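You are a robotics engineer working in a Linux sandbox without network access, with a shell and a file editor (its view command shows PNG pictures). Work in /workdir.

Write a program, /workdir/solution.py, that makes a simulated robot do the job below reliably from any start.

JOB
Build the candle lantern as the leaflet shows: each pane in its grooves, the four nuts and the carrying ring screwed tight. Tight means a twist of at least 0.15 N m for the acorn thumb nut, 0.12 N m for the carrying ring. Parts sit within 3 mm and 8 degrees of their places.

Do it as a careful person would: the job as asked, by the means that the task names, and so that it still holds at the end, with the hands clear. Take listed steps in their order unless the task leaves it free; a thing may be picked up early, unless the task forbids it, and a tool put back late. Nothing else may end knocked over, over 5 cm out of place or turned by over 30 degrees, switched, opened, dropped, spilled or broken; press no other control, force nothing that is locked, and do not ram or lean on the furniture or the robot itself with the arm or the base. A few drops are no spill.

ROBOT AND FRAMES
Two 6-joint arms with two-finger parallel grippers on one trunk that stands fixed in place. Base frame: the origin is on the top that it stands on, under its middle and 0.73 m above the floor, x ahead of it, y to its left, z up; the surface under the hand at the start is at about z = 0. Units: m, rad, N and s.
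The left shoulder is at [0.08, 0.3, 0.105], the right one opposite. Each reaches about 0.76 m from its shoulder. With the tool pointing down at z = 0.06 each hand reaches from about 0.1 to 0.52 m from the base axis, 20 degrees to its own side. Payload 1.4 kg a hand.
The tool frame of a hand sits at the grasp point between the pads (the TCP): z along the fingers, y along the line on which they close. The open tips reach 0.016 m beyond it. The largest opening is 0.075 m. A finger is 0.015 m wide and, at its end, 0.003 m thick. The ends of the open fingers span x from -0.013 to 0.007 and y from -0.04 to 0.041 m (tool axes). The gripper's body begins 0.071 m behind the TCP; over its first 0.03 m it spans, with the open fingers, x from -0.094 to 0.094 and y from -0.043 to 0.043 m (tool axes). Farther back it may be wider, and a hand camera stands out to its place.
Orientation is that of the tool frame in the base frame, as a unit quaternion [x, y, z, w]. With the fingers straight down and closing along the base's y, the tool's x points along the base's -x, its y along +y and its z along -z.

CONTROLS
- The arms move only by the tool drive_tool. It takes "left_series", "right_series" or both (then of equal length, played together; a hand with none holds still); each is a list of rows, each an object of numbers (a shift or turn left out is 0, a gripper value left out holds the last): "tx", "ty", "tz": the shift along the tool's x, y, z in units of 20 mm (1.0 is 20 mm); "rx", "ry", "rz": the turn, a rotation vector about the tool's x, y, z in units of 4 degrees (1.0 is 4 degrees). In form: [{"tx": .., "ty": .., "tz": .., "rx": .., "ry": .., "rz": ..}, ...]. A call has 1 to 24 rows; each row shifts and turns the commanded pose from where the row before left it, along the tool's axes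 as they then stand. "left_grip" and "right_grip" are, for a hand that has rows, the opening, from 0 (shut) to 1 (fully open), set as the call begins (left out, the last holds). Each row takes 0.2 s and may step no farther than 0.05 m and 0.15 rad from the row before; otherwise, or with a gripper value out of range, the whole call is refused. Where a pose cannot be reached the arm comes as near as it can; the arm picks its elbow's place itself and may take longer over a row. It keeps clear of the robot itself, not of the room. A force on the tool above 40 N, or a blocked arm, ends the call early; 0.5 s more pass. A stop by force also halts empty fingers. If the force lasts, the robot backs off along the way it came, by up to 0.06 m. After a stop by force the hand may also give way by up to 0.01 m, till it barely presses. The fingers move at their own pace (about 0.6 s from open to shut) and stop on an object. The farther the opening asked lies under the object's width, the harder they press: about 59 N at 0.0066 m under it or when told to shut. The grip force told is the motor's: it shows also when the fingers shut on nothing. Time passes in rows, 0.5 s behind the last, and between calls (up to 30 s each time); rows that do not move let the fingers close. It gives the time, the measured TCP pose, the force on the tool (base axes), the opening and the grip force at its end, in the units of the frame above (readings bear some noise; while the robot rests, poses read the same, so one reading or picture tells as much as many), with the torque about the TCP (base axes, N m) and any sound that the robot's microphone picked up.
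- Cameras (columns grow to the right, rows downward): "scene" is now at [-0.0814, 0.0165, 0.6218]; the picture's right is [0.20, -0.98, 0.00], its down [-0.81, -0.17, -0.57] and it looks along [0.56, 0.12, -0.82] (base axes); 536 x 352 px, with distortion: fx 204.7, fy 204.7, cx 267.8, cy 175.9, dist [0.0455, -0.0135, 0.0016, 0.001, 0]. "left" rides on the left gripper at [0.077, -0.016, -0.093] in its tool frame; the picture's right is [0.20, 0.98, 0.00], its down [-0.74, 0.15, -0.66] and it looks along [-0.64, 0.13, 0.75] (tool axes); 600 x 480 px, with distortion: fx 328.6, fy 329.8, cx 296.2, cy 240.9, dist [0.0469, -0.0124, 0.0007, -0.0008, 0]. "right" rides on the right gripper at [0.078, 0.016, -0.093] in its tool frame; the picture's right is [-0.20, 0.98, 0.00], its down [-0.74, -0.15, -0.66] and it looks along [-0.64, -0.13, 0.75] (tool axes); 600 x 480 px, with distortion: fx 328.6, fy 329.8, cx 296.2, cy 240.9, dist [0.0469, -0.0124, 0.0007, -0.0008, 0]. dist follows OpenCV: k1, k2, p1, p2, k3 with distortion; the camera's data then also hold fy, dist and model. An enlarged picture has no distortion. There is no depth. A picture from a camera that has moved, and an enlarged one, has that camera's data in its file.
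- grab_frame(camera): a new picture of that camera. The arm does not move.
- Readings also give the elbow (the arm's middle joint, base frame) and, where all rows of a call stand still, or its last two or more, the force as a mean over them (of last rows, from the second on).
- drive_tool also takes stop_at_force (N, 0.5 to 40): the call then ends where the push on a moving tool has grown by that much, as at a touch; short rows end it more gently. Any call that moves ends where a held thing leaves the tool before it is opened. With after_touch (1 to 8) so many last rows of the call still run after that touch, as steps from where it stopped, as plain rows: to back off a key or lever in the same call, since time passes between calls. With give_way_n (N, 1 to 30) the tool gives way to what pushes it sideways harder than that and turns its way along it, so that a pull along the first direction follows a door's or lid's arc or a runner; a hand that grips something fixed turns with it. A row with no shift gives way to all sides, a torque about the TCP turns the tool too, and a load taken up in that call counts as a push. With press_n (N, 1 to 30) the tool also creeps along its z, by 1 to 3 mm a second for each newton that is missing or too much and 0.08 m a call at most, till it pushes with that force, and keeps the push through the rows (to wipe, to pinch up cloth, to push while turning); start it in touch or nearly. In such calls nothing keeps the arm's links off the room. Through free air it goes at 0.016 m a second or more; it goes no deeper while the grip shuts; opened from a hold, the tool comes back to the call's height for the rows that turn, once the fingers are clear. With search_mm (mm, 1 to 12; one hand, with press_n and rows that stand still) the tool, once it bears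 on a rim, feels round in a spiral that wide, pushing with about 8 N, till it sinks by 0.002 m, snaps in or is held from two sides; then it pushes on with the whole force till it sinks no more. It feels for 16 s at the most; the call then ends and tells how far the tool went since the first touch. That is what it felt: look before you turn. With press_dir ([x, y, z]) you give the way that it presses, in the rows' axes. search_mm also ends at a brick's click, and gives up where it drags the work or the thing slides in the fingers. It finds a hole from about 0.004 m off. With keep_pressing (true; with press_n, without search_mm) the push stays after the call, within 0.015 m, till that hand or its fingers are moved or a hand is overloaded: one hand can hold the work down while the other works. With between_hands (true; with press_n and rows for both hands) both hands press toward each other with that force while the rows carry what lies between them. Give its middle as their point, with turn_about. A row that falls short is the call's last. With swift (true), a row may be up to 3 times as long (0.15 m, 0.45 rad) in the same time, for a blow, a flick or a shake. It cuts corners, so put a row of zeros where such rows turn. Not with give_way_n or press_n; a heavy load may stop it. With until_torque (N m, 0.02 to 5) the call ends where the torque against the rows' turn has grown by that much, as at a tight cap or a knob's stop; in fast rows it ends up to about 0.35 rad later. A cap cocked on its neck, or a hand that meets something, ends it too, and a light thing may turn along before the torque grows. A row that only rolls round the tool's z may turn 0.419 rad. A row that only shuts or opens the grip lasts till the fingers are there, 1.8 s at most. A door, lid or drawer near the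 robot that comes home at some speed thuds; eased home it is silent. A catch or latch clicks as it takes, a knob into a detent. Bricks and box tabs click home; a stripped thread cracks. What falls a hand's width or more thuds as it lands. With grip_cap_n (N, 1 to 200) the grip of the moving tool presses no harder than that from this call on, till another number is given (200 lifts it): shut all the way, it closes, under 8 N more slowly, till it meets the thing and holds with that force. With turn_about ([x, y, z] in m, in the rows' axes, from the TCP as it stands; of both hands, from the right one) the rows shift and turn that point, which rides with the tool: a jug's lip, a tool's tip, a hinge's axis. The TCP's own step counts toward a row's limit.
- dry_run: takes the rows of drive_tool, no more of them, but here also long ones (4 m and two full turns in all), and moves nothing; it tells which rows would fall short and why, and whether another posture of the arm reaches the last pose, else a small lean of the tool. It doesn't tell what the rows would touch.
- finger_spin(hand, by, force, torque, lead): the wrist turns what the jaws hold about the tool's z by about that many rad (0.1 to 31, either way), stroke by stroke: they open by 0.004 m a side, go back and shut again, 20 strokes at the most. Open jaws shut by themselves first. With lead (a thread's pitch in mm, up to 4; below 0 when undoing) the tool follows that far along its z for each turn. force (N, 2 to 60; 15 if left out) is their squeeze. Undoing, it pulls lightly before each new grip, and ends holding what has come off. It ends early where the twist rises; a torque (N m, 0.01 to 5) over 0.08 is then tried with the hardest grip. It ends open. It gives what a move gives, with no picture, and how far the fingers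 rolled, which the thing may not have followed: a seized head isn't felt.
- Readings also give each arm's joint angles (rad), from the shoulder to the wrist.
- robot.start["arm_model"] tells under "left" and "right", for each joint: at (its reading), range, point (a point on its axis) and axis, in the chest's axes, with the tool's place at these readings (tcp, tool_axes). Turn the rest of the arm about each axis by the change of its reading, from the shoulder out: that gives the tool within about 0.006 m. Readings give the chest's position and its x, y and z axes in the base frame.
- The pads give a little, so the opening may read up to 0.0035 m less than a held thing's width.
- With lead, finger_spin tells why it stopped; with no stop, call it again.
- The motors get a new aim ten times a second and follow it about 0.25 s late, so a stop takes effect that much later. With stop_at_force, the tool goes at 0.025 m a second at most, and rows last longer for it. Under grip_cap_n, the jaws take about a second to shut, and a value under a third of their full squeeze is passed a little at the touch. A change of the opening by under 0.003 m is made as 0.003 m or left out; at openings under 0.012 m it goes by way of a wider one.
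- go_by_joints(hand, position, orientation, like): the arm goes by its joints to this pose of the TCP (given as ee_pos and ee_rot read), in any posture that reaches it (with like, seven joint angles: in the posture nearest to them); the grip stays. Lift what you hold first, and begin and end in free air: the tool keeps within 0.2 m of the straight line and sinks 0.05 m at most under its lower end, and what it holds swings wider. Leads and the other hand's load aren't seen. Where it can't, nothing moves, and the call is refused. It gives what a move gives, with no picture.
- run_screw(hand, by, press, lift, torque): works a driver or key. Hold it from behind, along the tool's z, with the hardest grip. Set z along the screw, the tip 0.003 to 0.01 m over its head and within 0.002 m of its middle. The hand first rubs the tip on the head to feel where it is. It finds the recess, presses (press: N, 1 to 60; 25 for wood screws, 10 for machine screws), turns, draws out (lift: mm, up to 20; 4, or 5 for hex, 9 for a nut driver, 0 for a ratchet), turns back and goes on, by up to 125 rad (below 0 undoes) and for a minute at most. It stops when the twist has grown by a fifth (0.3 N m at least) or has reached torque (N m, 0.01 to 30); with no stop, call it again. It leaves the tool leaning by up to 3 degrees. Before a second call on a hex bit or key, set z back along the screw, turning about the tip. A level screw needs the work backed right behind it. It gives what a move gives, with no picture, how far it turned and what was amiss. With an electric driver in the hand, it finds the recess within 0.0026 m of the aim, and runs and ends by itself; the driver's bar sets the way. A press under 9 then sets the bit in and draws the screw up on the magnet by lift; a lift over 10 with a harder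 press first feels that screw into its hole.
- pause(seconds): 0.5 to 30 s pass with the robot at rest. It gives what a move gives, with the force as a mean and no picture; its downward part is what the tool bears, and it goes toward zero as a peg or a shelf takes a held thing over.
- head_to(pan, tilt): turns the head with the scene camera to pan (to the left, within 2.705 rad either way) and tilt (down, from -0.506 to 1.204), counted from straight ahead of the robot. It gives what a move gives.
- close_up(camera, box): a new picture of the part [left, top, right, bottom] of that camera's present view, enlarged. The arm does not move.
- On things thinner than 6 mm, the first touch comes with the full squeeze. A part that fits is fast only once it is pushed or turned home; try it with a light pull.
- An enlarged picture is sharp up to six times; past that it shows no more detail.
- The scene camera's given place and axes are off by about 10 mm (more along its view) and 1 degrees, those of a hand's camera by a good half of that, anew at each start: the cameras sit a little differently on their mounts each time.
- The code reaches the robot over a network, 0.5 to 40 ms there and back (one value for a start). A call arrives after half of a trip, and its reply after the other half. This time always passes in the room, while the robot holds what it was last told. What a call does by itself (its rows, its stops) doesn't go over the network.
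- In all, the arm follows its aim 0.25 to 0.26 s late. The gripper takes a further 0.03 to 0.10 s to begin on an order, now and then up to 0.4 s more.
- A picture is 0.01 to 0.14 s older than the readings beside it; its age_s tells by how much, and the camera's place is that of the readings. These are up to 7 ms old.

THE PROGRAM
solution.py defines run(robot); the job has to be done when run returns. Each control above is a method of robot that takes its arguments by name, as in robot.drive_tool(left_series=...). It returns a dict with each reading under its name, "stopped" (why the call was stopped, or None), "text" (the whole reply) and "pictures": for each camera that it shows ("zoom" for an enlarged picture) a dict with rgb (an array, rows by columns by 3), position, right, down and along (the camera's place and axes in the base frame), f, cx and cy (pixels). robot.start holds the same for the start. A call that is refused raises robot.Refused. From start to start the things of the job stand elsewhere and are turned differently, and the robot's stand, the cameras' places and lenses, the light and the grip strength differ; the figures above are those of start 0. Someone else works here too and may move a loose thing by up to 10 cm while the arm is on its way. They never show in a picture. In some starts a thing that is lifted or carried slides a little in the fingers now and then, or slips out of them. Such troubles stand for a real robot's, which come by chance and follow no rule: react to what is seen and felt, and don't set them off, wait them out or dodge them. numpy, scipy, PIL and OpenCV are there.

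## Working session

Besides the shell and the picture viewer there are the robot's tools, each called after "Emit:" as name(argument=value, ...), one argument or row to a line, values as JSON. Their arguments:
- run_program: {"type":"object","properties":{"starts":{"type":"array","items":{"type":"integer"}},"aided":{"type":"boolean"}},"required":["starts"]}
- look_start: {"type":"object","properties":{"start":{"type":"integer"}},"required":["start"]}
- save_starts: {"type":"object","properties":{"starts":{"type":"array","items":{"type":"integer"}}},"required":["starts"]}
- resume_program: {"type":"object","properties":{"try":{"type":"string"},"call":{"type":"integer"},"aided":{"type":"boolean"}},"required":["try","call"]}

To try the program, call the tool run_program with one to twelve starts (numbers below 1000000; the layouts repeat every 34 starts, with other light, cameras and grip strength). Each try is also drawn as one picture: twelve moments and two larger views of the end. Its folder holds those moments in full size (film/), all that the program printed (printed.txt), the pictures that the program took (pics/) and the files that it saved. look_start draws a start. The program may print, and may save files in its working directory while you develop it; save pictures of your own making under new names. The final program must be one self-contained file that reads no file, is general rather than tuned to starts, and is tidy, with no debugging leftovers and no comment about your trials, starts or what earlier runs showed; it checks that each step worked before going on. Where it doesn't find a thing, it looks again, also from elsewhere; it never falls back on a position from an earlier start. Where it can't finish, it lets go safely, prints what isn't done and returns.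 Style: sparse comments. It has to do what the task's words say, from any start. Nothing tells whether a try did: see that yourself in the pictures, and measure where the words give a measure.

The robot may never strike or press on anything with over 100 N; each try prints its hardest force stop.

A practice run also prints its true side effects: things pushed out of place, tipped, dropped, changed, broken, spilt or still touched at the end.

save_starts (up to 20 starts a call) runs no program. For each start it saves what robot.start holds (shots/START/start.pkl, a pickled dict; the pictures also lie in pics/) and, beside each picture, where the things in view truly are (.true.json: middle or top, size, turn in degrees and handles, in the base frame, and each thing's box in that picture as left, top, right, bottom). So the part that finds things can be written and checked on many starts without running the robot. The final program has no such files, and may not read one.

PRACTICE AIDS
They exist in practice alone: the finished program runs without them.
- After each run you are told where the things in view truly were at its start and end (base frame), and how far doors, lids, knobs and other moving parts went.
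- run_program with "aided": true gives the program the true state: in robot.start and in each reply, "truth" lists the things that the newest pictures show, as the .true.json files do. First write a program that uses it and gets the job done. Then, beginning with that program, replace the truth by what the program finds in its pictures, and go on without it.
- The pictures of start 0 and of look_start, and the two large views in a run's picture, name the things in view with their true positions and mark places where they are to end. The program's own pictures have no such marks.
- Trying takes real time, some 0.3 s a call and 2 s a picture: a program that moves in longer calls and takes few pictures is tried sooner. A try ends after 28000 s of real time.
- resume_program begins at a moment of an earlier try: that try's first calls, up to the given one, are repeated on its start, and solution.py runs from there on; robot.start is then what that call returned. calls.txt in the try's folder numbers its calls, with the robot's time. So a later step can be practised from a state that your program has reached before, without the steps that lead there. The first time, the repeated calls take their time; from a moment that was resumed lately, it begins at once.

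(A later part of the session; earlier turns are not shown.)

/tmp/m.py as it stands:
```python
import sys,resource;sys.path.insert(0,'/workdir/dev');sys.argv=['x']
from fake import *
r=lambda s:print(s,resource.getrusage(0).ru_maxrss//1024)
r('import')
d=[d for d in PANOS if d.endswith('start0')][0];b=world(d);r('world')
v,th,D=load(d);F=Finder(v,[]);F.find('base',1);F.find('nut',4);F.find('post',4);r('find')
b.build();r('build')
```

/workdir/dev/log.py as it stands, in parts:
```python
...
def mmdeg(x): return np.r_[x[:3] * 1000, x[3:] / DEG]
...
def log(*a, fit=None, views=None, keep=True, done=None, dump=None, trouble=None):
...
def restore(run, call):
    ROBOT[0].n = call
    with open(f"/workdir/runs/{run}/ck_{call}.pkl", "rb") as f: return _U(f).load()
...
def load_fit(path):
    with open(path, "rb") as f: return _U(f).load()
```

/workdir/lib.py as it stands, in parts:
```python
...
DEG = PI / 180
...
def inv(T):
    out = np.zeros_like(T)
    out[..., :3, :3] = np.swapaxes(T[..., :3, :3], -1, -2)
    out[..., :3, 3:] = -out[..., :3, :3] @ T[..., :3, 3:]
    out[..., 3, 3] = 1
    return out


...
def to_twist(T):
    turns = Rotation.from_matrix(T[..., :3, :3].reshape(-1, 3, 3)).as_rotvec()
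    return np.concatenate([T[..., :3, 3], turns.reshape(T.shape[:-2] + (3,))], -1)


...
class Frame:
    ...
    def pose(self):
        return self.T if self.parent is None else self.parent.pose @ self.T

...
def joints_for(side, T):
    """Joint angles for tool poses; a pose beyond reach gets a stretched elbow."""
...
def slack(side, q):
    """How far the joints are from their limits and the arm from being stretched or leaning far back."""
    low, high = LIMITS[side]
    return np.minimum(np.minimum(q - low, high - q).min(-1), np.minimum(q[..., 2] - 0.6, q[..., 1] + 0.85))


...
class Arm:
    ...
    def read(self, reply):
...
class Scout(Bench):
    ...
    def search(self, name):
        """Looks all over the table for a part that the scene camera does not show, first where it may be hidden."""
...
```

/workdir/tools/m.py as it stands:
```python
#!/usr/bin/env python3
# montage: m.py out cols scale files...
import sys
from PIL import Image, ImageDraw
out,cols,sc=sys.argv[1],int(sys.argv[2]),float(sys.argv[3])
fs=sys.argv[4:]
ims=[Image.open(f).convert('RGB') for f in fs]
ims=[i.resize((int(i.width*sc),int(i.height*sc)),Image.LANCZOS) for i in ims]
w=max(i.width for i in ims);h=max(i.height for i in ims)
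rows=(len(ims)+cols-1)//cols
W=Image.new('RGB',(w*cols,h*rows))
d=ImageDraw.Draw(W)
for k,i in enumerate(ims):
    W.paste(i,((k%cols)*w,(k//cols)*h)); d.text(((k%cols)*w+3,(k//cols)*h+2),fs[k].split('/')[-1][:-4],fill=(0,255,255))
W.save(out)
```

```bash
cd /workdir; cat src/70_handle.py
```

```text
# ---------------------------------------------------------- handling parts

HOVER = 0.045
HAND_DOUBT = spread(0.8, 0.8, 0.8, 0.17, 0.17, 0.17)


class Hold:
    """The ways to hold one kind of part: poses of the tool in the part's frame. Spare grips serve after a fall."""

    def __init__(self, grips, symmetry, width, gap, force, play, spare=()):
        grips, spare = np.reshape(grips, (-1, 4, 4)), np.reshape(spare, (-1, 4, 4))
        self.grips, self.usual = np.r_[grips, spare], np.arange(len(grips) + len(spare)) < len(grips)
        self.symmetry = symmetry.reshape(-1, 4, 4)
        self.width, self.gap, self.force, self.play = np.multiply(width, MM), gap * MM, force, play

    def allows(self, ways, fallen=False):
        """Which of these ways of the tool, one for each grip, point downward enough and close level."""
        _, slant, rise = np.moveaxis(ways[..., 0, Z, :3], -1, 0)
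        level = (abs(slant) < 0.15) | (self.width.min() < 0.005)
        return level & (-rise > np.cos(np.where(self.usual, 57 * DEG, 80 * DEG))) & (self.usual | fallen)


def pinch(heights, tilts, depth, offsets=(0,)):
    """Tool poses that put the point at each height of the part this far beyond the TCP (mm)."""
    height, tilt, offset = grid(heights, tilts, offsets)
    return shift(offset * MM, 0, height * MM) @ tool(0, tilt) @ shift(z=-depth * MM)


def hoop_pinch(tilts):
    return shift(z=HOOP_AT) @ pinch([0], tilts, 3) @ shift(0.004)


def lying_pinch(height, depth, skews):
    """Grips on a toppled part, also askew to its axis."""
    tilts = np.array([58, 74, 90, 115, -58, -74, -90, -115]) * DEG
    return shift(z=height * MM) @ turn(X, np.array(skews) * DEG)[:, None] @ pinch([0], tilts, depth)


def either_end(length):
    return np.array([np.eye(4), shift(z=length) @ turn(X, PI)])


USUAL_PLAY = spread(1.5, 0.4, 1.5, 0.7, 2, 0.7)
HOLDS = {
    "socket": Hold(pinch([30.5], degrees(0, 50, 5), 8), ROUND, 42, 52, 25, USUAL_PLAY, pinch([30.5], degrees(-50, -35, 15), 8)),
    "candle": Hold(pinch([54], degrees(0, 55, 5), 5), ROUND, 35, 46, 25, USUAL_PLAY, lying_pinch(46, 6, (0, 30, -30))),
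    "post": Hold(FOUR_WAYS[:, None] @ pinch([98, 113], degrees(-112, 112, 8), 10),
                 turn(Z, PI / 4) @ either_end(POST_LENGTH) @ turn(Z, -PI / 4), 20, 32, 50, spread(1, 0.3, 1, 0.5, 1.5, 0.5)),
    "pane": Hold(pinch([100, 110], degrees(-50, 55, 5), 2, [0, 15]), TWO_WAYS[:, None] @ either_end(PANE_HEIGHT),
                 3, 18, 59, spread(1.5, 0.3, 1.5, 0.5, 1.5, 0.7), pinch([65, 80], degrees(-60, -40, 10), 2, [38])),
    "roof": Hold(ROUND[:6, None] @ pinch([59.5], degrees(0, 50, 5), 0), FOUR_WAYS, 40, 54, 59, spread(1.5, 0.4, 1.5, 0.7, 3, 0.7)),
    "nut": Hold(pinch([15], degrees(0, 50, 5), 7), ROUND, (22, 28), 32, 35, USUAL_PLAY, lying_pinch(14, 9.5, (0, 35, -35, 90))),
    "ring": Hold(FOUR_WAYS[:2, None] @ hoop_pinch(degrees(0, 55, 5)), TWO_WAYS, (9, 42), 56, 40, USUAL_PLAY,
                 turn(Z, PI / 2) @ lying_pinch(36, 11.5, (0,))),
}
PASSED_BY_HAND = "post", "pane"


def stacked(poses, top, step=0.015):
    """The poses on the way up from each pose."""
    return above(poses[..., None, :, :], np.linspace(0, top, int(top / step) + 2))


def backed(poses, distance):
    return poses @ shift(z=-distance)


def tool_ways(name, poses, top, turns):
    """For each pose of a part and each grip, the tool's poses on the way up and through the turns."""
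    tools = poses[:, None, None] @ turns @ HOLDS[name].grips[:, None]
    return stacked(tools, top, 0.025).reshape(tools.shape[:2] + (-1, 4, 4))


def opening(part):
    return min(HOLDS[part.name].gap + 0.01 * is_toppled(part), OPEN)


def way_in(part):
    """Fingers come down on a part, but along their own line to a pane that leans."""
    return backed if part.name == "pane" and abs(part.pose[Z, Y]) > 0.15 else above


def eased(arm, poses, below=0, share=1):
    """The tool poses, pitched outward about a point this far below them where the wrist is near its limit."""
    q = arm.joints(poses)
    pivot = flat(poses[..., 0, 3], poses[..., 1, 3], q[..., 0], poses[..., 2, 3] - below)
    return pivot @ turn(Y, -share * np.clip(1.1 * (q[..., 3] - 1.35), 0, 0.5)) @ inv(pivot) @ poses


def comfort(side, q):
    """How comfortably the joints follow each way: below 0.2 not at all, 1 well."""
    score = np.minimum(slack(side, q).min(-1) / 0.3, 1.5)
    return np.where(abs(np.diff(q, axis=-2)).max((-1, -2), initial=0) > 1, -1, score)


class Choice:
    """For each grip of a part: how easy it is for an arm at the best of some poses, and that pose."""

    def __init__(self, arm, ease, poses):
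        self.arm, self.ease, self.poses = arm, ease.max(0), poses[ease.argmax(0)]


def common_grip(firsts, lasts):
    """The ease, the choices and the grip with which one arm best does both."""
    plans = []
    for first, last in zip(firsts, lasts):
        ease = np.minimum(np.minimum(first.ease, last.ease), 1) + 0.05 * last.ease * (first.ease > 0.2)
        plans.append((ease.max(), first, last, ease.argmax()))
    return max(plans, key=lambda plan: plan[0])


class Handler(Scout):
    """Picks parts up, passes them on and sets them down."""

    def ease(self, arm, ways, gap, ignore):
        """The comfort of each way, lowered where room is short."""
        q = arm.joints(ways)
        score = comfort(arm.side, q)
        good = score > 0.2
        score[~good] = 0
        if good.any():
            room = arm.clearance(q[good].reshape(-1, 6), self.obstacles(arm, ignore, False), gap, headroom=0.008)
            room = room.reshape(good.sum(), -1).min(1) / 0.012
            score[good] = 0.9 * np.minimum(score[good], room) + 0.05 * (score[good] + room)
        return score

    def choices(self, part, poses, top=None, turns=STILL):
        """The choice of each arm for lifting the part from these poses, or for keeping it upright up to the top."""
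        hold, choices = HOLDS[part.name], []
        for arm in self.arms:
            ways = tool_ways(part.name, poses, top or HOVER, turns)
            if not top:
                ways[:, :, -1] = eased(arm, ways[:, :, -1])
            if not top and way_in(part) is backed:
                ways = np.concatenate([backed(ways[:, :, :1], np.array([0, HOVER / 2, HOVER, 0])), ways], 2)
            ease, allowed = np.zeros(ways.shape[:2]), hold.allows(ways, part.name in self.lost)
            ease[allowed] = self.ease(arm, ways[allowed], opening(part), [part])
            ease = np.where(hold.usual, ease, np.minimum(ease, 0.4 + 0.1 * ease - 0.15 * abs(hold.grips[:, Z, Y])))
            choices.append(Choice(arm, ease * (1 - self.variety * self.rng.random(ease.shape) * (ease > 0.4)), poses))
        return choices

    def locate(self, arm, part, doubt):
        """Finds a part anew with the hand's camera; the doubt about its place is in mm."""
        points, holder = cloud_of([part]), self.other(arm)
        views = [arm.camera.look(around(points, 3 * doubt * MM))]
        free = {holder.grasp: HOLDS[part.name].play} if holder.load is part else {part: freedom(part, doubt, 3)}
        if holder.load is part and doubt > 3:
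            views.append(holder.camera.look(points))
        fit = Fit(views, [[part]], {**free, arm.hand: doubt * HAND_DOUBT}, self.bodies())
        log("locate", part.name, fit.quality(part), *map(mmdeg, (fit.scales @ fit.x).reshape(-1, 6)), fit=fit)
        if fit.quality(part, view=views[0]) < 0.55:
            fit.undo()
            raise Lost(part)
        arm.trust()
        return views[0]

    def reach(self, arm, goal, gap=None):
        """Travels to a tool pose, sending the other arm away if it is near."""
        other = self.other(arm)
        if not other.load and norm(cloud_of(other.bodies) - goal[:3, 3]).min() < 0.3:
            self.park(other)
        self.travel(arm, arm.joints(goal), gap)

    def approach(self, arm, part, grip, gap, away=above):
        """Brings the open fingers around the part by sight; tells whether they got there."""
        hover = away(part.pose @ grip, HOVER)
        self.reach(arm, eased(arm, hover) if away is above else hover, gap)
        for doubt in (4, 2):
            self.locate(arm, part, doubt)
            arm.settle(away(part.pose @ grip, 0.028), 0.0015)
        arm.glide(part.pose @ grip)
        log("near grip", mmdeg(to_twist(inv(part.pose @ grip) @ arm.hand.pose)))
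        if norm((part.pose @ grip - arm.hand.pose)[:3, 3]) < 0.008:
            arm.settle(part.pose @ grip, 0.0012, 2)
        log("at grip", mmdeg(to_twist(inv(part.pose @ grip) @ arm.hand.pose)))
        return norm((part.pose @ grip - arm.hand.pose)[:3, 3]) < 0.005

    def pick(self, arm, part, grip, away=above):
        if not (self.approach(arm, part, grip, opening(part), away) and self.close_on(arm, part)):
            arm.grip(opening(part))
            arm.glide(away(arm.commanded, HOVER))
            raise Lost(part, "was missed by the fingers")

    def close_on(self, arm, part):
        hold = HOLDS[part.name]
        arm.grip(0, hold.force)
        log("gripped", part.name, arm.gap * 1000, arm.squeeze)
        if arm.gap < 0.0008 or np.all(abs(arm.gap + 0.0015 - hold.width) > 0.0035):
            return False
        part.attach(arm.grasp)
        part.T = shift(y=-apply(part.T, part.shape.core)[Y]) @ part.T
        arm.load, arm.held_gap = part, arm.gap
        return True

    def let_go(self, arm):
        arm.grip(HOLDS[arm.unload().name].gap)

    def rise(self, arm, height, pace=0.4):
        """Goes straight up as far as the arm can, by this height at most."""
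        way = stacked(arm.commanded, height, 0.005)
        way = way[np.cumprod(slack(arm.side, arm.joints(way)) > 0.03, dtype=bool)]
        if len(way) > 1:
            arm.follow(way, pace)

    def take(self, choice, k, part):
        """Picks up a resting part with the k-th grip, tilting it on the way up if the wrist needs that."""
        arm = choice.arm
        if arm.load is not part:
            part.put(choice.poses[k])
            self.pick(arm, part, HOLDS[part.name].grips[k], way_in(part))
            heights = np.linspace(0, 0.14, 29)
            way = eased(arm, above(arm.commanded, heights), arm.commanded[2, 3], ramp(heights, 0.026, HOVER))
            good = (self.ease(arm, way[:, None], arm.gap, ()) > 0.2) | (heights < 0.031)
            arm.follow(way[np.cumprod(good, dtype=bool)], 0.4)
        return arm

    def free_spots(self, part, taken=np.zeros((0, 3))):
        """Places on the table where the part keeps well away from everything, and from these points."""
        spots = table_grid(0.025)
        spots = spots[(abs(spots[:, X] - 0.31) < 0.2) & (abs(spots[:, Y]) < 0.46)]
        others = [f for f in self.things if f is not part] + [self.mast] + [arm.pedestal for arm in self.arms]
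        points = np.r_[cloud_of(others)[::3], taken]
        room = (cdist(spots[:, :2], points[:, :2]) - 0.3 * np.minimum(points[:, Z], 0.15)).min(1)
        size = norm((apply(part.pose, part.shape.corners) - centre(part))[:, :2]).max()
        return spots[room > min(size + 0.03, np.sort(room)[-10])]

    def resting_poses(self, part, grip, spots):
        """Some poses in which a part can be set down with this grip."""
        if part.name == "pane":
            slots = empty_slots(self.loose("rack")[0], [f for f in self.loose("pane") if f is not part])
            return (slots[:, None] @ HOLDS["pane"].symmetry).reshape(-1, 4, 4)
        rests = [RESTS[part.name][0]] + [T for T in TOPPLED.get(part.name, ()) if part.name in self.lost][:1]
        rests = [max(T @ ROUND, key=lambda rest: -(rest @ grip)[2, 2]) for T in rests]
        rests = [shift(*-apply(T, part.shape.core)[:2]) @ T for T in rests]
        x, y, _ = self.rng.choice(spots, 200).T
        return flat(x, y, self.rng.uniform(-PI, PI, len(x))) @ self.rng.choice(rests, len(x))

    def relocate(self, part, least=0.2, lasts=None, taken=np.zeros((0, 3))):
        """Moves a part to a free spot from where it can go on to one of the last choices, if that is easy enough."""
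        hold, spots, options = HOLDS[part.name], self.free_spots(part, taken), []
        grips, places, enough = (8, 60, 0.4) if is_toppled(part) else (3, 8, 0.8)
        for first in self.beginnings(part):
            for k in np.argsort(-first.ease)[:min(grips, np.sum(first.ease > least))]:
                poses = self.resting_poses(part, hold.grips[k], spots)
                ease = self.ease(first.arm, stacked(poses @ hold.grips[k], HOVER, 0.025), hold.gap, [part])
                rating = np.minimum(ease, min(first.ease[k], 1)) - 0.6 * norm((poses[:, :2, 3] - (0.3, 0)) * (1, 0.5))
                rating += 0.4 * poses[:, 2, 2]
                options += [(rating[i], first, k, poses[i]) for i in np.argsort(-rating)[:places] if ease[i] > least]
        best, plan = least, None
        for _, first, k, pose in sorted(options, key=lambda option: -option[0])[:150]:
            onward = common_grip(self.choices(part, pose @ hold.symmetry), lasts)[0] if lasts else 1
            if onward > best:
                best, plan = onward, (first, k, pose)
            if plan and best > (enough * min(1, max(last.ease.max() for last in lasts)) if lasts else 0):
                break
        log("relocate", part.name, best, plan and plan[2][:2, 3])
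        if plan:
            first, k, pose = plan
            self.set_down(self.take(first, k, part), pose)
        return plan is not None

    def turn_round(self, part):
        """Lays a toppled part down so that it can be set upright."""
        x, y, _ = self.rng.choice(self.free_spots(part), 30).T
        upright = self.choices(part, flat(x, y, self.rng.uniform(-PI, PI, len(x))))
        return is_toppled(part) and self.relocate(part, lasts=upright)

    def set_down(self, arm, pose):
        part = arm.load
        self.reach(arm, self.hand_for(arm, above(pose, HOVER)))
        arm.settle(self.hand_for(arm, above(pose, 0.008)), 0.001)
        arm.glide(self.hand_for(arm, above(pose, -0.002)), 0.1)
        self.let_go(arm)
        part.put(pose)
        self.rise(arm, HOVER)

    def meeting(self, giver, part, grip, wishes):
        """The best way to pass on a part held with this grip: rating, giver's pose, symmetry and taker's grip."""
        taker, hold = self.other(giver), HOLDS[part.name]
        way, k = grid(np.arange(len(hold.symmetry)), np.flatnonzero(wishes > 0.2))
        grips = inv(grip) @ hold.symmetry[way] @ hold.grips[k]
        points = np.vstack([apply(T, shape.cloud) for T, shape, _ in gripper(giver.side, np.eye(4), hold.gap)])
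        room = np.min([shape.nearest(T, points) for T, shape, _ in gripper(taker.side, grips, hold.gap)], 0)
        worth = np.minimum(np.minimum(wishes[k], 1), (room - 0.006) / 0.012)
        best = np.argsort(-worth - 0.2 * self.rng.random(len(k)))[:min(30, np.sum(worth > 0.2))]
        x, y, z, pitch, yaw, roll = self.rng.uniform((0.22, -0.15, 0.2, 0.6, -1.2, -1.7), (0.48, 0.15, 0.42, 2.9, 1.2, 1.7), (1200, 6)).T
        hands = flat(x, y, np.arctan2(y - 0.3 * giver.side, x - 0.06), z) @ turn(Y, pitch) @ turn(X, yaw) @ turn(Z, roll)
        ease = np.minimum(*(slack(giver.side, giver.joints(backed(hands, d))) for d in (0, HOVER))) / 0.3
        hands, ease = hands[ease > 0.5], ease[ease > 0.5, None]
        for d in (0, HOVER):
            ease = np.minimum(ease, slack(taker.side, joints_for(taker.side, backed(hands[:, None] @ grips[best], d))) / 0.4)
        rating = np.minimum(ease, worth[best]) + 0.1 * (np.minimum(ease, 1.5) + worth[best] - 2)
        things = cloud_of([f for f in self.things if f is not part] + [self.mast])
        for i, j in zip(*np.unravel_index(np.argsort(-rating, None)[:min(40, np.sum(rating > 0.15))], rating.shape)):
            q = giver.joints(backed(hands[i], np.array([0, HOVER])))
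            links = np.vstack([apply(giver.frames(q[0])[n], shape.cloud) for n, shape in ARM_LINKS.items()])
            others = taker.joints(backed(hands[i] @ grips[best[j]], np.array([0, HOVER])))
            if (giver.clearance(q, things, hold.gap, (part.shape, inv(grip))).min() > 0.02
                    and taker.clearance(others, np.r_[things, links], hold.gap).min() > 0.02):
                return rating[i, j], hands[i], hold.symmetry[way[best[j]]], k[best[j]]
        return 0, None, None, None

    def passes(self, part, firsts, lasts):
        """The best plan with one or two hand-overs: rating, first choice and grip, meetings and last choice."""
        hold, best = HOLDS[part.name], (0,)
        outward = np.clip(-hold.grips[:, 2, 2] / 0.7, 0, 1) * hold.usual
        tries = [(min(a.ease[k], b.ease.max(), 1) * (0.5 if a.arm is b.arm else 1), a, k, b)
                 for a in firsts for b in lasts for k in np.flatnonzero(a.ease > 0.2)]
        tries.sort(key=lambda t: -t[0] - 0.3 * outward[t[2]] - 3 * hold.grips[t[2], 2, 3])
        for limit, first, k, last in tries[:30]:
            if 0.75 * limit < best[0]:
                continue
            arm, grip, meetings = first.arm, k, []
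            for wishes in [outward, last.ease][first.arm is not last.arm:]:
                rating, *meeting, grip = self.meeting(arm, part, hold.grips[grip], wishes)
                limit, arm = min(limit, rating), self.other(arm)
                if limit <= best[0]:
                    break
                meetings.append((*meeting, grip))
            else:
                best = limit, first, k, meetings, last
        return best

    def hand_over(self, giver, hand, way, k):
        taker, part = self.other(giver), giver.load
        self.reach(giver, hand)
        part.T = part.T @ way
        self.pick(taker, part, HOLDS[part.name].grips[k], backed)
        self.let_go(giver)
        giver.glide(backed(giver.commanded, HOVER), 0.5)
        return taker

    def beginnings(self, part):
        """The choice of each arm for picking the part up; a part that is in hand stays as it is."""
        hold = HOLDS[part.name]
        if part.parent not in [arm.grasp for arm in self.arms]:
            return self.choices(part, part.pose @ hold.symmetry)
        off = norm(to_twist(part.parent.T @ part.T @ hold.symmetry[:, None] @ hold.grips) * REACH)
        way = off.min(1).argmin()
        part.T, part.parent.T = part.parent.T @ part.T @ hold.symmetry[way], np.eye(4)
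        return [Choice(arm, 1.0 * (off[[way]] == off.min()) * (arm.load is part), STILL) for arm in self.arms]

    def fetch(self, part, seats, top, turns=STILL):
        """Brings the part to this height over one of its seats, which are given in the base's frame."""
        self.examine(part)
        firsts = self.beginnings(part)
        lasts = self.choices(part, self.base.pose @ seats, top, turns)
        ease, first, last, k = common_grip(firsts, lasts)
        possible = min(max(c.ease.max() for c in choices) for choices in (firsts, lasts))
        log("plan", part.name, ease, first.arm.name, [c.ease.max().round(2) for c in firsts + lasts])
        meetings = []
        awkward = ease < np.clip(0.5 * possible, 0.2, 0.5)
        if awkward and part.name in PASSED_BY_HAND:
            plan = self.passes(part, firsts, lasts)
            log("passes", plan[0])
            if plan[0] > max(ease, 0):
                ease, first, k, meetings, last = plan
        elif awkward and (self.relocate(part, max(1.3 * ease, 0.2), lasts) or ease < 0.2 and self.turn_round(part)):
            return self.fetch(part, seats, top, turns)
        if ease < 0.2:
            raise Trouble(f"no arm can bring the {part.name} to its place")
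        arm = self.take(first, k, part)
        for hand, way, k in meetings:
            arm = self.hand_over(arm, hand, way, k)
        seat = inv(self.base.pose) @ last.poses[k]
        self.reach(arm, self.hand_for(arm, self.base.pose @ above(seat, top)))
        return arm, seat

    def hand_for(self, arm, pose):
        """The tool pose that puts the held part at this pose."""
        return pose @ inv(arm.grasp.T @ arm.load.T)
```

```bash
cd /workdir; ls runs/043_start51/*.jpg | head -30; ls runs/043_start51/pics | head -70 | tr '\n' ' '; sed -n 60,100p runs/043_start51/calls.txt | cut -c1-200
```

```text
runs/043_start51/L0043_sight.jpg
runs/043_start51/L0092_locate.jpg
runs/043_start51/L0095_locate.jpg
runs/043_start51/L0111_locate.jpg
runs/043_start51/L0159_locate.jpg
runs/043_start51/L0206_locate.jpg
runs/043_start51/L0209_locate.jpg
runs/043_start51/L0254_locate.jpg
runs/043_start51/L0288_locate.jpg
runs/043_start51/L0290_locate.jpg
runs/043_start51/L0328_locate.jpg
runs/043_start51/L0330_locate.jpg
runs/043_start51/L0371_locate.jpg
runs/043_start51/L0407_locate.jpg
runs/043_start51/L0410_locate.jpg
runs/043_start51/L0455_locate.jpg
runs/043_start51/L0492_locate.jpg
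runs/043_start51/L0494_locate.jpg
runs/043_start51/L0535_locate.jpg
runs/043_start51/L0538_locate.jpg
runs/043_start51/L0592_locate.jpg
runs/043_start51/L0594_locate.jpg
runs/043_start51/L0601_inspect.jpg
runs/043_start51/L0604_inspect.jpg
runs/043_start51/L0607_inspect.jpg
runs/043_start51/L0614_inspect.jpg
runs/043_start51/L0619_inspect.jpg
runs/043_start51/L0626_inspect.jpg
runs/043_start51/L0639_sits.jpg
runs/043_start51/L0641_sits.jpg
000_left.json 000_left.png 000_right.json 000_right.png 000_scene.json 000_scene.png 007_scene.json 007_scene.png 008_scene.json 008_scene.png 009_zoom.json 009_zoom.png 010_zoom.json 010_zoom.png 011_zoom.json 011_zoom.png 012_zoom.json 012_zoom.png 013_zoom.json 013_zoom.png 014_zoom.json 014_zoom.png 015_zoom.json 015_zoom.png 017_zoom.json 017_zoom.png 021_zoom.json 021_zoom.png 023_zoom.json 023_zoom.png 026_zoom.json 026_zoom.png 028_zoom.json 028_zoom.png 031_zoom.json 031_zoom.png 033_zoom.json 033_zoom.png 036_zoom.json 036_zoom.png 038_zoom.json 038_zoom.png 041_zoom.json 041_zoom.png 048_zoom.json 048_zoom.png 050_zoom.json 050_zoom.png 053_zoom.json 053_zoom.png 055_zoom.json 055_zoom.png 057_zoom.json 057_zoom.png 060_zoom.json 060_zoom.png 062_zoom.json 062_zoom.png 064_zoom.json 064_zoom.png 067_zoom.json 067_zoom.png 071_scene.json 071_scene.png 072_zoom.json 072_zoom.png 073_zoom.json 073_zoom.png 074_zoom.json 074_zoom.png 60 116.3 s close_up
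61 116.4 s close_up
62 116.4 s close_up
63 116.5 s close_up
64 132.0 s drive_tool
65 134.6 s drive_tool
66 134.6 s close_up
67 135.8 s drive_tool
68 136.5 s drive_tool
69 136.5 s close_up
70 137.3 s drive_tool
71 138.6 s drive_tool
72 139.8 s drive_tool
73 142.3 s drive_tool
74 147.1 s drive_tool
75 148.6 s drive_tool
76 149.3 s drive_tool
77 150.0 s drive_tool
78 151.4 s drive_tool
79 152.5 s drive_tool
80 154.0 s drive_tool
81 160.3 s drive_tool
82 161.4 s drive_tool
83 161.4 s close_up
84 166.6 s drive_tool
85 172.2 s drive_tool
86 173.1 s drive_tool
87 173.1 s grab_frame
88 173.2 s close_up
89 173.2 s close_up
90 173.2 s close_up
91 173.3 s close_up
92 173.3 s close_up
93 173.4 s close_up
94 194.4 s drive_tool
95 195.6 s drive_tool
96 195.6 s close_up
97 198.3 s drive_tool
98 203.7 s drive_tool
99 204.6 s drive_tool
100 204.6 s grab_frame
```

View /workdir/runs/043_start51/film.png

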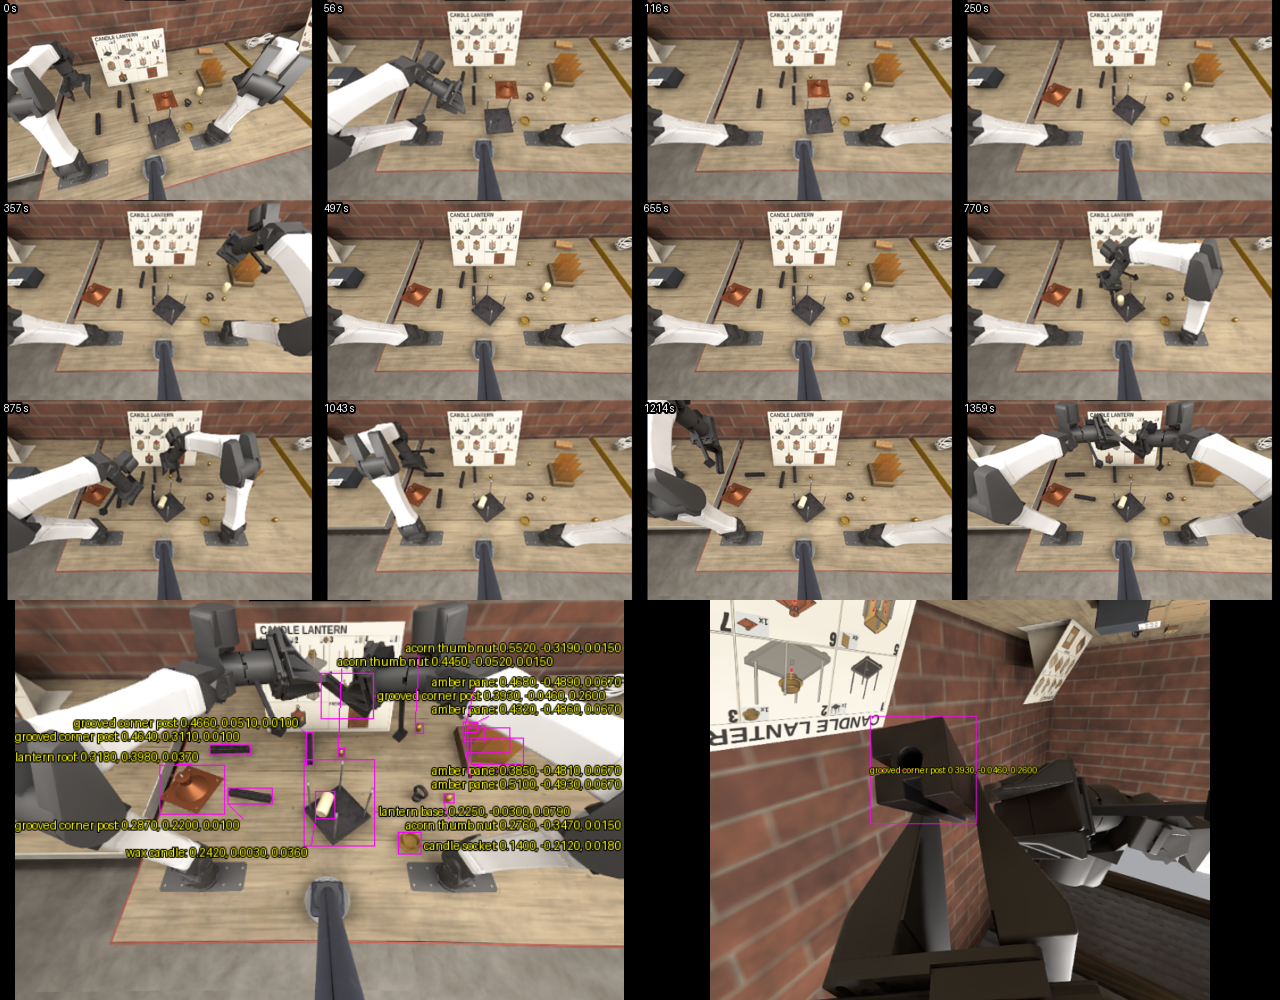

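```bash
cd /workdir; R=runs/043_start51; python3 tools/m.py /tmp/m.png 3 0.7 $R/L0111_locate.jpg $R/L0159_locate.jpg $R/L0254_locate.jpg $R/L0288_locate.jpg $R/L0290_locate.jpg $R/L0371_locate.jpg; sed -n 90,150p $R/log.txt | cut -c1-260
```

```text
   !! 155 drive_tool None ["left hand out of reach, approached as far as the arm can: row 2 (row 2: the arm would meet the robot's body; short by 0.004 m and 0.0 rad)"]
[292 c155 529s cpu98] near grip [ -9.55   0.22 -15.11   0.2    0.07  -0.13]
[293 c155 529s cpu98] at grip [ -9.55   0.22 -15.11   0.2    0.07  -0.13]
[294 c157 532s cpu98] TROUBLE the socket was missed by the fingers
[295 c166 550s cpu99] base False 0.926 [ 0.04  0.03  0.    0.02 -0.02  0.  ]
[324 c166 564s cpu110] survey {'roof': 1, 'pane': 4, 'post': 4, 'socket': 1, 'candle': 1, 'ring': 1, 'nut': 4}
[325 c169 582s cpu111] examine socket
[326 c169 582s cpu111] examined socket [ 0.14 -0.2   0.03] 0.011
[327 c169 582s cpu112] plan socket 0.369 left [0.42, 0.62, 0.6, 0.65]
[328 c175 602s cpu113] locate socket 0.866 [ 0.16 -0.67  0.   -0.   -0.01 -0.18] [ 0.42  0.43  0.43 -0.04  0.34  0.01]
[330 c177 605s cpu113] locate socket 0.907 [ 0.05 -0.09 -0.   -0.01  0.   -0.03] [ 0.02  0.06 -0.03 -0.09 -0.    0.06]
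   !! 178 drive_tool None ["left hand out of reach, approached as far as the arm can: row 2 (row 2: the arm would meet the robot's body; short by 0.005 m and 0.0 rad)"]
[332 c178 605s cpu113] near grip [-10.18  -0.81 -16.83  -0.04   0.07   0.16]
[333 c178 605s cpu113] at grip [-10.18  -0.81 -16.83  -0.04   0.07   0.16]
[334 c180 608s cpu113] TROUBLE the socket was missed by the fingers
[335 c190 627s cpu114] base False 0.864 [-5.12  2.57  0.01  0.01 -0.02 -1.51]
[363 c190 638s cpu124] survey {'roof': 1, 'pane': 4, 'post': 4, 'socket': 1, 'candle': 1, 'ring': 1, 'nut': 4}
[364 c193 653s cpu125] examine socket
[368 c193 654s cpu125] examined socket [ 0.12 -0.25  0.03] 0.044
[369 c193 654s cpu125] plan socket 0.0 left [0.36, 0.07, 0.62, 0.52]
[370 c193 654s cpu125] relocate socket 0.55 [ 0.4  -0.21]
[371 c198 674s cpu127] locate socket 0.162 [-7.64 -8.06  0.    0.    0.    0.  ] [-9.46  5.16 -1.44 -0.14 -0.3   0.14]
[372 c198 674s cpu127] TROUBLE the socket is not where it was
[373 c207 690s cpu128] base False 0.871 [-0.04  0.02  0.    0.02 -0.01 -0.  ]
[401 c207 700s cpu137] survey {'roof': 1, 'pane': 4, 'post': 4, 'socket': 1, 'candle': 1, 'ring': 1, 'nut': 4}
[402 c210 715s cpu138] examine socket
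[405 c210 716s cpu138] examined socket [ 0.14 -0.2   0.03] 0.01
[406 c210 716s cpu139] plan socket 0.312 left [0.37, 0.45, 0.39, 0.63]
[407 c215 729s cpu139] locate socket 0.882 [ 0.63 -2.3   0.   -0.   -0.01 -0.16] [ 0.74  1.47  0.38 -0.18  0.36  0.11]
[410 c218 731s cpu139] locate socket 0.94 [-0.75  1.45  0.   -0.   -0.    0.47] [-0.23 -0.92  0.52  0.04  0.   -0.01]
   !! 220 drive_tool None ["left hand out of reach, approached as far as the arm can: row 3 (row 3: the arm would meet the robot's body; short by 0.009 m and 0.0 rad)"]
[412 c220 732s cpu139] near grip [-10.14  -0.26 -13.74   0.11  -0.19   0.04]
[413 c220 732s cpu139] at grip [-10.14  -0.26 -13.74   0.11  -0.19   0.04]
[414 c222 734s cpu139] TROUBLE the socket was missed by the fingers
[415 c231 748s cpu141] base False 0.861 [-0.01  0.02  0.    0.02 -0.01 -0.  ]
[445 c231 758s cpu150] survey {'roof': 1, 'pane': 4, 'post': 4, 'socket': 1, 'candle': 1, 'ring': 1, 'nut': 4}
[446 c234 774s cpu151] examine socket
[452 c234 774s cpu151] examined socket [ 0.12 -0.24  0.03] 0.039
[453 c234 774s cpu151] plan socket 0.0 left [0.36, 0.07, 0.44, 0.56]
[454 c234 774s cpu152] relocate socket 0.587 [ 0.4  -0.13]
[455 c239 790s cpu153] locate socket 0.161 [-9.8   6.9  -0.01  0.   -0.   -0.01] [-12.16  -4.52  -2.04   0.17  -0.23  -0.18]
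[456 c239 790s cpu153] TROUBLE the socket is not where it was
[457 c248 803s cpu154] base False 0.874 [ 0.03  0.02  0.    0.01 -0.01 -0.01]
[486 c248 814s cpu163] survey {'roof': 1, 'pane': 4, 'post': 4, 'socket': 1, 'candle': 1, 'ring': 1, 'nut': 4}
[487 c251 828s cpu164] examine socket
[490 c251 828s cpu165] examined socket [ 0.14 -0.2   0.03] 0.007
[491 c251 829s cpu165] plan socket 0.312 left [0.37, 0.8, 0.47, 0.57]
[492 c256 846s cpu166] locate socket 0.899 [ 0.5  -2.2  -0.   -0.   -0.01 -0.13] [ 0.4   1.41  0.04 -0.19  0.4   0.11]
[494 c258 848s cpu166] locate socket 0.924 [-0.08  0.5   0.   -0.    0.    0.27] [ 0.08 -0.32  0.2  -0.03 -0.03  0.03]
   !! 260 drive_tool None ["left hand out of reach, approached as far as the arm can: row 3 (row 3: the arm would meet the robot's body; short by 0.009 m and 0.0 rad)"]
[496 c260 850s cpu166] near grip [ -9.45   0.48 -14.49   0.16   0.32  -0.08]
[497 c260 850s cpu166] at grip [ -9.45   0.48 -14.49   0.16   0.32  -0.08]
[498 c262 851s cpu166] TROUBLE the socket was missed by the fingers
[499 c271 866s cpu167] base False 0.877 [ 0.01  0.    0.    0.01 -0.01  0.01]
[527 c271 875s cpu176] survey {'roof': 1, 'pane': 4, 'post': 4, 'socket': 1, 'candle': 1, 'ring': 1, 'nut': 4}
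[528 c273 888s cpu177] examine socket
[532 c273 888s cpu178] examined socket [ 0.12 -0.24  0.03] 0.043
[533 c273 888s cpu178] plan socket 0.0 left [0.32, 0.07, 0.46, 0.46]
[534 c273 888s cpu178] relocate socket 0.478 [ 0.35 -0.13]
[535 c278 904s cpu179] locate socket 0.21 [ -0.14 -13.3   -0.01  -0.    -0.01  -0.33] [-3.34  8.56 -2.57 -0.38  0.24  0.35]
[536 c278 904s cpu179] TROUBLE the socket is not where it was
```

View /tmp/m.png

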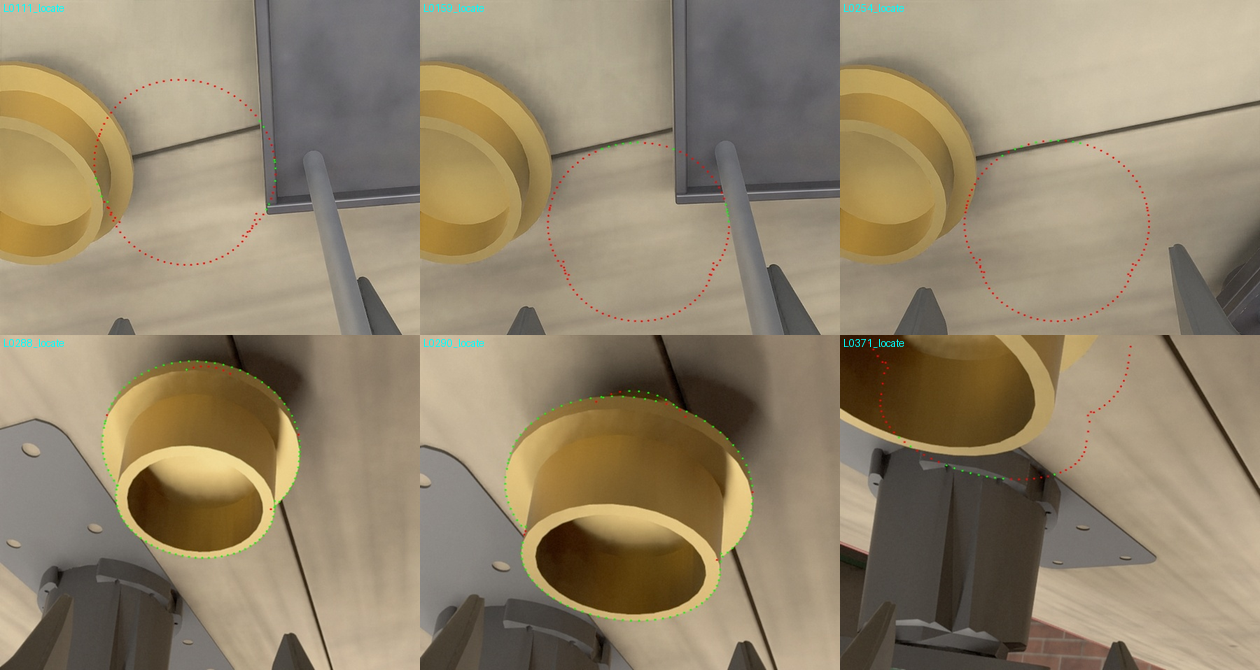

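```bash
cd /workdir; cat src/35_kin.py; cat src/65_scout.py; cat > dev/y1.py <<'E'
exec(open("lib.py").read()); exec(open("dev/log.py").read())
class R: pass
ROBOT[0]=R()
import json
b = restore("043_start51", 63)
for arm in b.arms: print(arm.name, (arm.errors[:6]/DEG), arm.errors[6:12]*1000, mmdeg(arm.errors[12:18]), mmdeg(arm.errors[18:]))
for n in (111,159,254,288,371):
    views, groups, free, others = load_fit(f"runs/043_start51/F{n:04d}.pkl")
    v = views[0]; part = groups[0][0]
    arm = b.left if "left" in v.frame.name else b.right
    hand = v.told @ inv(arm.mount)
    q = joints_for(arm.side, hand)
    print(n, v.frame.name, q, slack(arm.side, q[None]), part.pose[:3,3], mmdeg(to_twist(inv(v.told) @ v.frame.pose)), hand[:3,3])
E
python3 dev/y1.py
```

```text
# -------------------------------------------------------------- kinematics

JOINT_AXES = Z, Y, Y, Y, X, Z
LINKS = shift(0.02), shift(z=0.2641), shift(-0.06, 0, 0.245), shift(z=0.0741), np.eye(4), shift(0.044, 0, 0.1662)
SHOULDER = {side: shift(0.06, 0.3 * side, 0.105) for side in (1, -1)}
LIMITS = {side: np.array([sorted((-3.019 * side, 2.583 * side)), (-1.536, 2.059), (0.035, 3.054), (-1.536, 1.536),
                          (-1.536, 1.536), (-2.059, 2.059)]).T for side in (1, -1)}


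def chain(side, q):
    """The frames of the six joints and of the tool."""
    T, frames = SHOULDER[side], []
    for k, (axis, link) in enumerate(zip(JOINT_AXES, LINKS)):
        frames.append(T @ turn(axis, q[..., k]))
        T = frames[-1] @ link
    return frames + [T]


def joints_for(side, T):
    """Joint angles for tool poses; a pose beyond reach gets a stretched elbow."""
    wrist = (T @ inv(LINKS[5]))[..., :3, 3] - SHOULDER[side][:3, 3]
    q1 = np.arctan2(wrist[..., 1], wrist[..., 0])
    M = turn(Z, -q1) @ T
    pitch = (np.arctan2(M[..., 0, 2], M[..., 2, 2]) + 1) % (2 * PI) - 1
    out = np.hypot(wrist[..., 0], wrist[..., 1]) - 0.02 - 0.0741 * np.sin(pitch)
    up = wrist[..., 2] - 0.0741 * np.cos(pitch)
    a, b = 0.2641, np.hypot(0.06, 0.245)
    bend = np.arccos(np.clip((out ** 2 + up ** 2 - a * a - b * b) / (2 * a * b), -1, 1))
    q2 = np.arctan2(out, up) - np.arctan2(b * np.sin(bend), a + b * np.cos(bend))
    q3 = bend + np.arctan2(0.06, 0.245)
    return np.stack([q1, q2, q3, pitch - q2 - q3, -np.arcsin(np.clip(M[..., 1, 2], -1, 1)),
                     np.arctan2(M[..., 1, 0], M[..., 1, 1])], -1)


def slack(side, q):
    """How far the joints are from their limits and the arm from being stretched or leaning far back."""
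    low, high = LIMITS[side]
    return np.minimum(np.minimum(q - low, high - q).min(-1), np.minimum(q[..., 2] - 0.6, q[..., 1] + 0.85))
# ------------------------------------------------------------- close looks

class Scout(Bench):
    """Looks at parts, and for them, with the hand cameras."""

    def watch(self, observer, point, across, dip=0.2):
        """Brings the free hand's camera to where it best sees a shift of the point across its view."""
        holder = self.other(observer)
        swept = [cloud_of(holder.bodies[:3] + holder.links[2:]) - [0, 0, h] for h in (-0.025, 0.05, 0.1, 0.15)]
        points = np.vstack([self.obstacles(observer)] + swept)
        for distances, roll, stray, count in (((0.15, 0.32), 0.9, 0, 200), ((0.15, 0.42), PI, 0.65, 1200)):
            q = self.vantages(observer, point, distances, roll, stray)
            eyes = (observer.frames(q)[-1] @ observer.camera.frame.T)[:, :3, 3]
            rays = unit(point - eyes)
            rating = (-abs(rays @ across) - abs(rays[:, 2] + dip) - 1.5 * norm(point - eyes)
                      - 0.15 * norm((q - observer.q) * LEVERS))
            best = np.argsort(-rating)[:count]
            best = best[observer.clearance(q[best], points) > 0.02][:40]
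            if len(best) >= 5:
                break
        solids = Solids([f for f in self.bodies() if f not in observer.bodies])
        marks = point + [(0, 0, h) for h in (-0.04, -0.025, -0.01, 0.01, 0.03)]
        for k in best:
            rating[k] += 2 * np.mean(solids.cast(eyes[k], marks)[0] > norm(marks - eyes[k]) - 0.025)
        if len(best):
            self.travel(observer, q[best[rating[best].argmax()]])
        return len(best) > 0

    def peer(self, point, across=np.zeros(3)):
        """Brings the camera of the nearer hand over a point."""
        arm = self.left if point[Y] > 0 else self.right
        if norm(self.other(arm).hand.pose[:3, 3] - point) < 0.25:
            self.park(self.other(arm))
        self.watch(arm, point, across, 0.7)
        return arm

    def examine(self, part):
        """Finds out how a part lies, if it may have toppled."""
        if part.name not in self.lost or part.name not in (*TOPPLED, "pane") or part.parent is not None:
            return
        arm = self.peer(centre(part), part.pose[:3, Z] * (part.name != "pane") * [1, 1, 0])
        view = arm.camera.look(around(cloud_of([part]), 0.035))
        log("examine", part.name, dump=(view, self.bodies(), part))
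        for found in Finder(view, [f for f in self.bodies() if f is not part]).find(part.name, 1, True):
            part.T = found.T
        if part.name == "candle" and is_toppled(part):
            ends = part.T @ either_end(CANDLE_HEIGHT)
            wicks = apply(ends, [(0, 0, CANDLE_HEIGHT + h) for h in (0.003, 0.004, 0.005, 0.006)])
            shades = [view.sample(view.project(around(wick, 0.001))[None])[..., 0].min() for wick in wicks]
            part.T = ends[np.argmin(shades)]
            log("wick", shades)
        log("examined", part.name, centre(part), lean_of(part.T) / DEG)

    def search(self, name):
        """Looks all over the table for a part that the scene camera does not show, first where it may be hidden."""
        spots = table_grid(0.02) + [0, 0, 0.012]
        spots = spots[(abs(spots[:, X] - 0.32) < 0.26) & (abs(spots[:, Y]) < 0.55)]
        spots = spots[np.min([f.shape.distance(apply(inv(f.pose), spots)) for f in self.bodies()], 0) > 0.008]
        last = self.lost.get(name, self.base).pose[:3, 3]
        costs = norm((spots - last)[:, :2]) * np.where(Finder(self.head.take(), self.bodies()).shows(spots), 3, 1)
        for _ in range(10):
            spot = spots[costs.argmin()]
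            finder = Finder(self.peer(spot).camera.take(), self.bodies())
            found = finder.find(name, 1, True)
            log("search", name, spot, [centre(f) for f in found], dump=(finder.view, self.bodies(), None))
            if found:
                self.things += found
                return found
            costs += norm(spots - spot) < np.where(finder.shows(spots), 0.12, 0.04)
        raise Trouble(f"no {name} is to be seen")
left [ 0.49  0.47  0.27  3.93 -0.68  0.08] [ 0.    0.65  0.63 10.35  6.22  0.  ] [ 4.21 14.73 -3.93  0.17 -1.24  0.36] [ 3.23  5.09  3.87 -0.53  0.47  0.32]
right [-0.01  0.26  0.31  3.3   0.46 -0.91] [ 0.    0.12  0.47  0.99 18.63  0.  ] [ -2.41 -28.8   -4.14   0.17  -1.06  -0.01] [ 2.45 -4.2  -6.45 -0.05  0.07  0.25]
111 right camera [ 0.8  -0.35  2.25  1.14 -0.01  0.83] [0.4] [ 0.14 -0.2  -0.  ] [-37.35  -4.44  -8.05   0.71  -1.76  -2.61] [ 0.16 -0.15  0.09]
159 right camera [ 0.8  -0.34  2.25  1.15 -0.01  0.83] [0.38] [ 0.14 -0.2  -0.  ] [-37.3   -4.71  -7.58   0.73  -1.78  -2.64] [ 0.15 -0.15  0.09]
254 right camera [ 0.82 -0.34  2.25  1.17 -0.02  0.83] [0.36] [ 0.14 -0.2  -0.  ] [-36.9   -5.32  -7.18   0.63  -1.87  -2.67] [ 0.15 -0.15  0.09]
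288 left camera [-1.38  0.73  0.97  0.93  0.38  0.65] [0.37] [ 0.14 -0.2  -0.  ] [  0.09 -11.48 -24.56   5.23   1.79  -1.27] [ 0.13 -0.23  0.11]
371 left camera [-1.32  0.79  1.02  0.69  0.76  0.82] [0.42] [ 0.12 -0.25  0.  ] [ -9.09  -6.82 -28.3    4.23   2.57  -2.76] [ 0.11 -0.27  0.1 ]
```

```bash
cd /workdir; cat > dev/y2.py <<'E'
exec(open("lib.py").read()); exec(open("dev/log.py").read())
class R: pass
ROBOT[0]=R()
import glob, re, os
for d in sorted(glob.glob("runs/04[03]_start*")):
    cks = sorted(int(re.search(r"ck_(\d+)", f).group(1)) for f in glob.glob(d + "/ck_*.pkl"))
    if not cks: continue
    try: b = restore(os.path.basename(d), cks[0])
    except Exception as e: print(d, e); continue
    print(d[5:], *[mmdeg(arm.errors[12:18]) for arm in b.arms], np.sort(b.misses)[::-1][:4])
E
python3 dev/y2.py; R=runs/043_start51; python3 tools/m.py /tmp/m.png 5 0.42 $(ls $R/pics/0{17,21,23,26,28,31,33,36,38,41,48,50,53,55,57,60,62,64,67}_zoom.png)
```

```text
040_start0 [-3.03 -3.48 -1.55 -0.24 -1.43 -0.12] [ 4.53 -1.66 -3.18 -0.08 -1.06 -0.34] [4.45 2.98 2.7  2.52]
040_start10 [-6.04 -1.83 -0.32 -0.09 -0.82 -0.49] [ 7.17 -0.71 -3.57 -0.4  -0.82 -0.16] [4.29 3.95 2.34 2.33]
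040_start13 [-7.41 -1.07  1.26  0.45 -0.9  -0.16] [ 4.22  1.82 -3.15 -0.12 -1.08 -0.28] [4.32 3.5  2.99 2.63]
040_start16 [-4.25  4.96 -3.35  0.25 -1.27  0.13] [ 7.38 -2.64 -2.71 -0.45 -0.65 -0.43] [3.04 2.88 2.26 2.16]
040_start18 [ 1.65 -1.54 -2.53  0.17 -1.15 -0.14] [ 1.16  1.63 -1.46 -0.25 -0.31  0.09] [3.05 2.49 2.17 2.16]
040_start2 [ 8.96 -1.61 -4.36  0.25 -1.21  0.24] [-5.15 -0.61  0.85 -0.14 -1.06  0.22] [3.11 2.8  1.99 1.89]
040_start3 [ 2.34  1.32 -1.46  0.27 -1.54  0.21] [-5.74 -3.16  0.7  -0.21 -0.27 -0.04] [2.68 2.57 2.55 2.51]
040_start4 [ 7.1  -0.42 -2.42  0.27 -0.63  0.12] [-3.09  1.23 -1.96 -0.35 -0.87  0.2 ] [3.13 3.11 2.85 2.16]
040_start5 [ 0.72  1.11 -0.51  0.39 -0.85  0.06] [ 0.75 -2.01 -2.98 -0.34 -0.75 -0.05] [3.33 3.08 2.97 2.83]
040_start7 [-2.98  0.86 -1.21  0.33 -1.28 -0.07] [ 3.62  3.02 -2.3  -0.02 -0.57 -0.27] [4.59 4.52 2.69 2.66]
040_start9 [-0.15  2.65  0.44  0.2  -0.81 -0.08] [ 2.38  2.39 -2.08  0.07 -1.47  0.06] [4.38 3.35 3.08 2.68]
043_start35 [-3.57 -3.52 -1.9  -0.03 -1.04  0.01] [-0.6  -0.96 -1.58 -0.3  -0.75 -0.09] [3.84 3.3  3.1  2.35]
043_start36 [ 5.91  3.39 -3.41  0.32 -1.12  0.27] [-7.18  4.14 -0.73 -0.09 -1.15  0.26] [5.07 4.5  4.25 3.71]
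043_start37 [-1.37  2.96 -1.97  0.25 -1.49  0.24] [-9.03 -0.9   0.92 -0.06 -0.45 -0.09] [4.48 3.77 2.97 2.67]
043_start40 [-8.46  1.27  0.33 -0.08 -0.89 -0.48] [ 4.13  0.53 -1.04 -0.26 -1.08 -0.46] [4.69 3.06 2.73 2.56]
043_start42 [-4.19 -0.03 -1.48  0.09 -0.97 -0.12] [ 4.25 -1.37 -3.3  -0.2  -1.03 -0.29] [4.97 4.9  4.41 3.41]
043_start43 [-1.04 -0.77 -0.35  0.04 -0.87 -0.17] [-1.11 -0.68 -1.82  0.04 -1.38 -0.08] [4.26 3.81 3.05 2.84]
043_start45 [ 0.96 -0.49 -0.14  0.37 -0.93 -0.06] [ 2.92 -0.81 -2.37 -0.27 -0.48 -0.07] [4.92 3.89 2.77 2.3 ]
043_start46 [-10.46   2.98   0.01   0.72  -0.54  -0.08] [ 5.3   0.28 -2.31  0.02 -0.11 -0.4 ] [4.2  3.77 3.7  3.16]
043_start48 [ 7.75 -1.73 -5.01  0.36 -0.92  0.34] [-4.62 -1.58 -1.74 -0.23 -0.96  0.43] [3.55 1.98 1.81 1.71]
043_start49 [ 5.59 -0.38 -1.03  0.28 -0.5   0.33] [-10.65   2.02  -0.68  -0.13  -0.59   0.46] [13.91  3.09  2.83  1.86]
043_start51 [ 4.21 14.73 -3.93  0.17 -1.24  0.36] [ -2.41 -28.8   -4.14   0.17  -1.06  -0.01] [21.36  6.44  3.26  3.12]
043_start53 [-8.38  0.56  0.69  0.26 -0.47 -0.32] [ 4.95 -0.95 -3.38 -0.12 -0.82 -0.31] [3.61 3.45 3.28 2.79]
```

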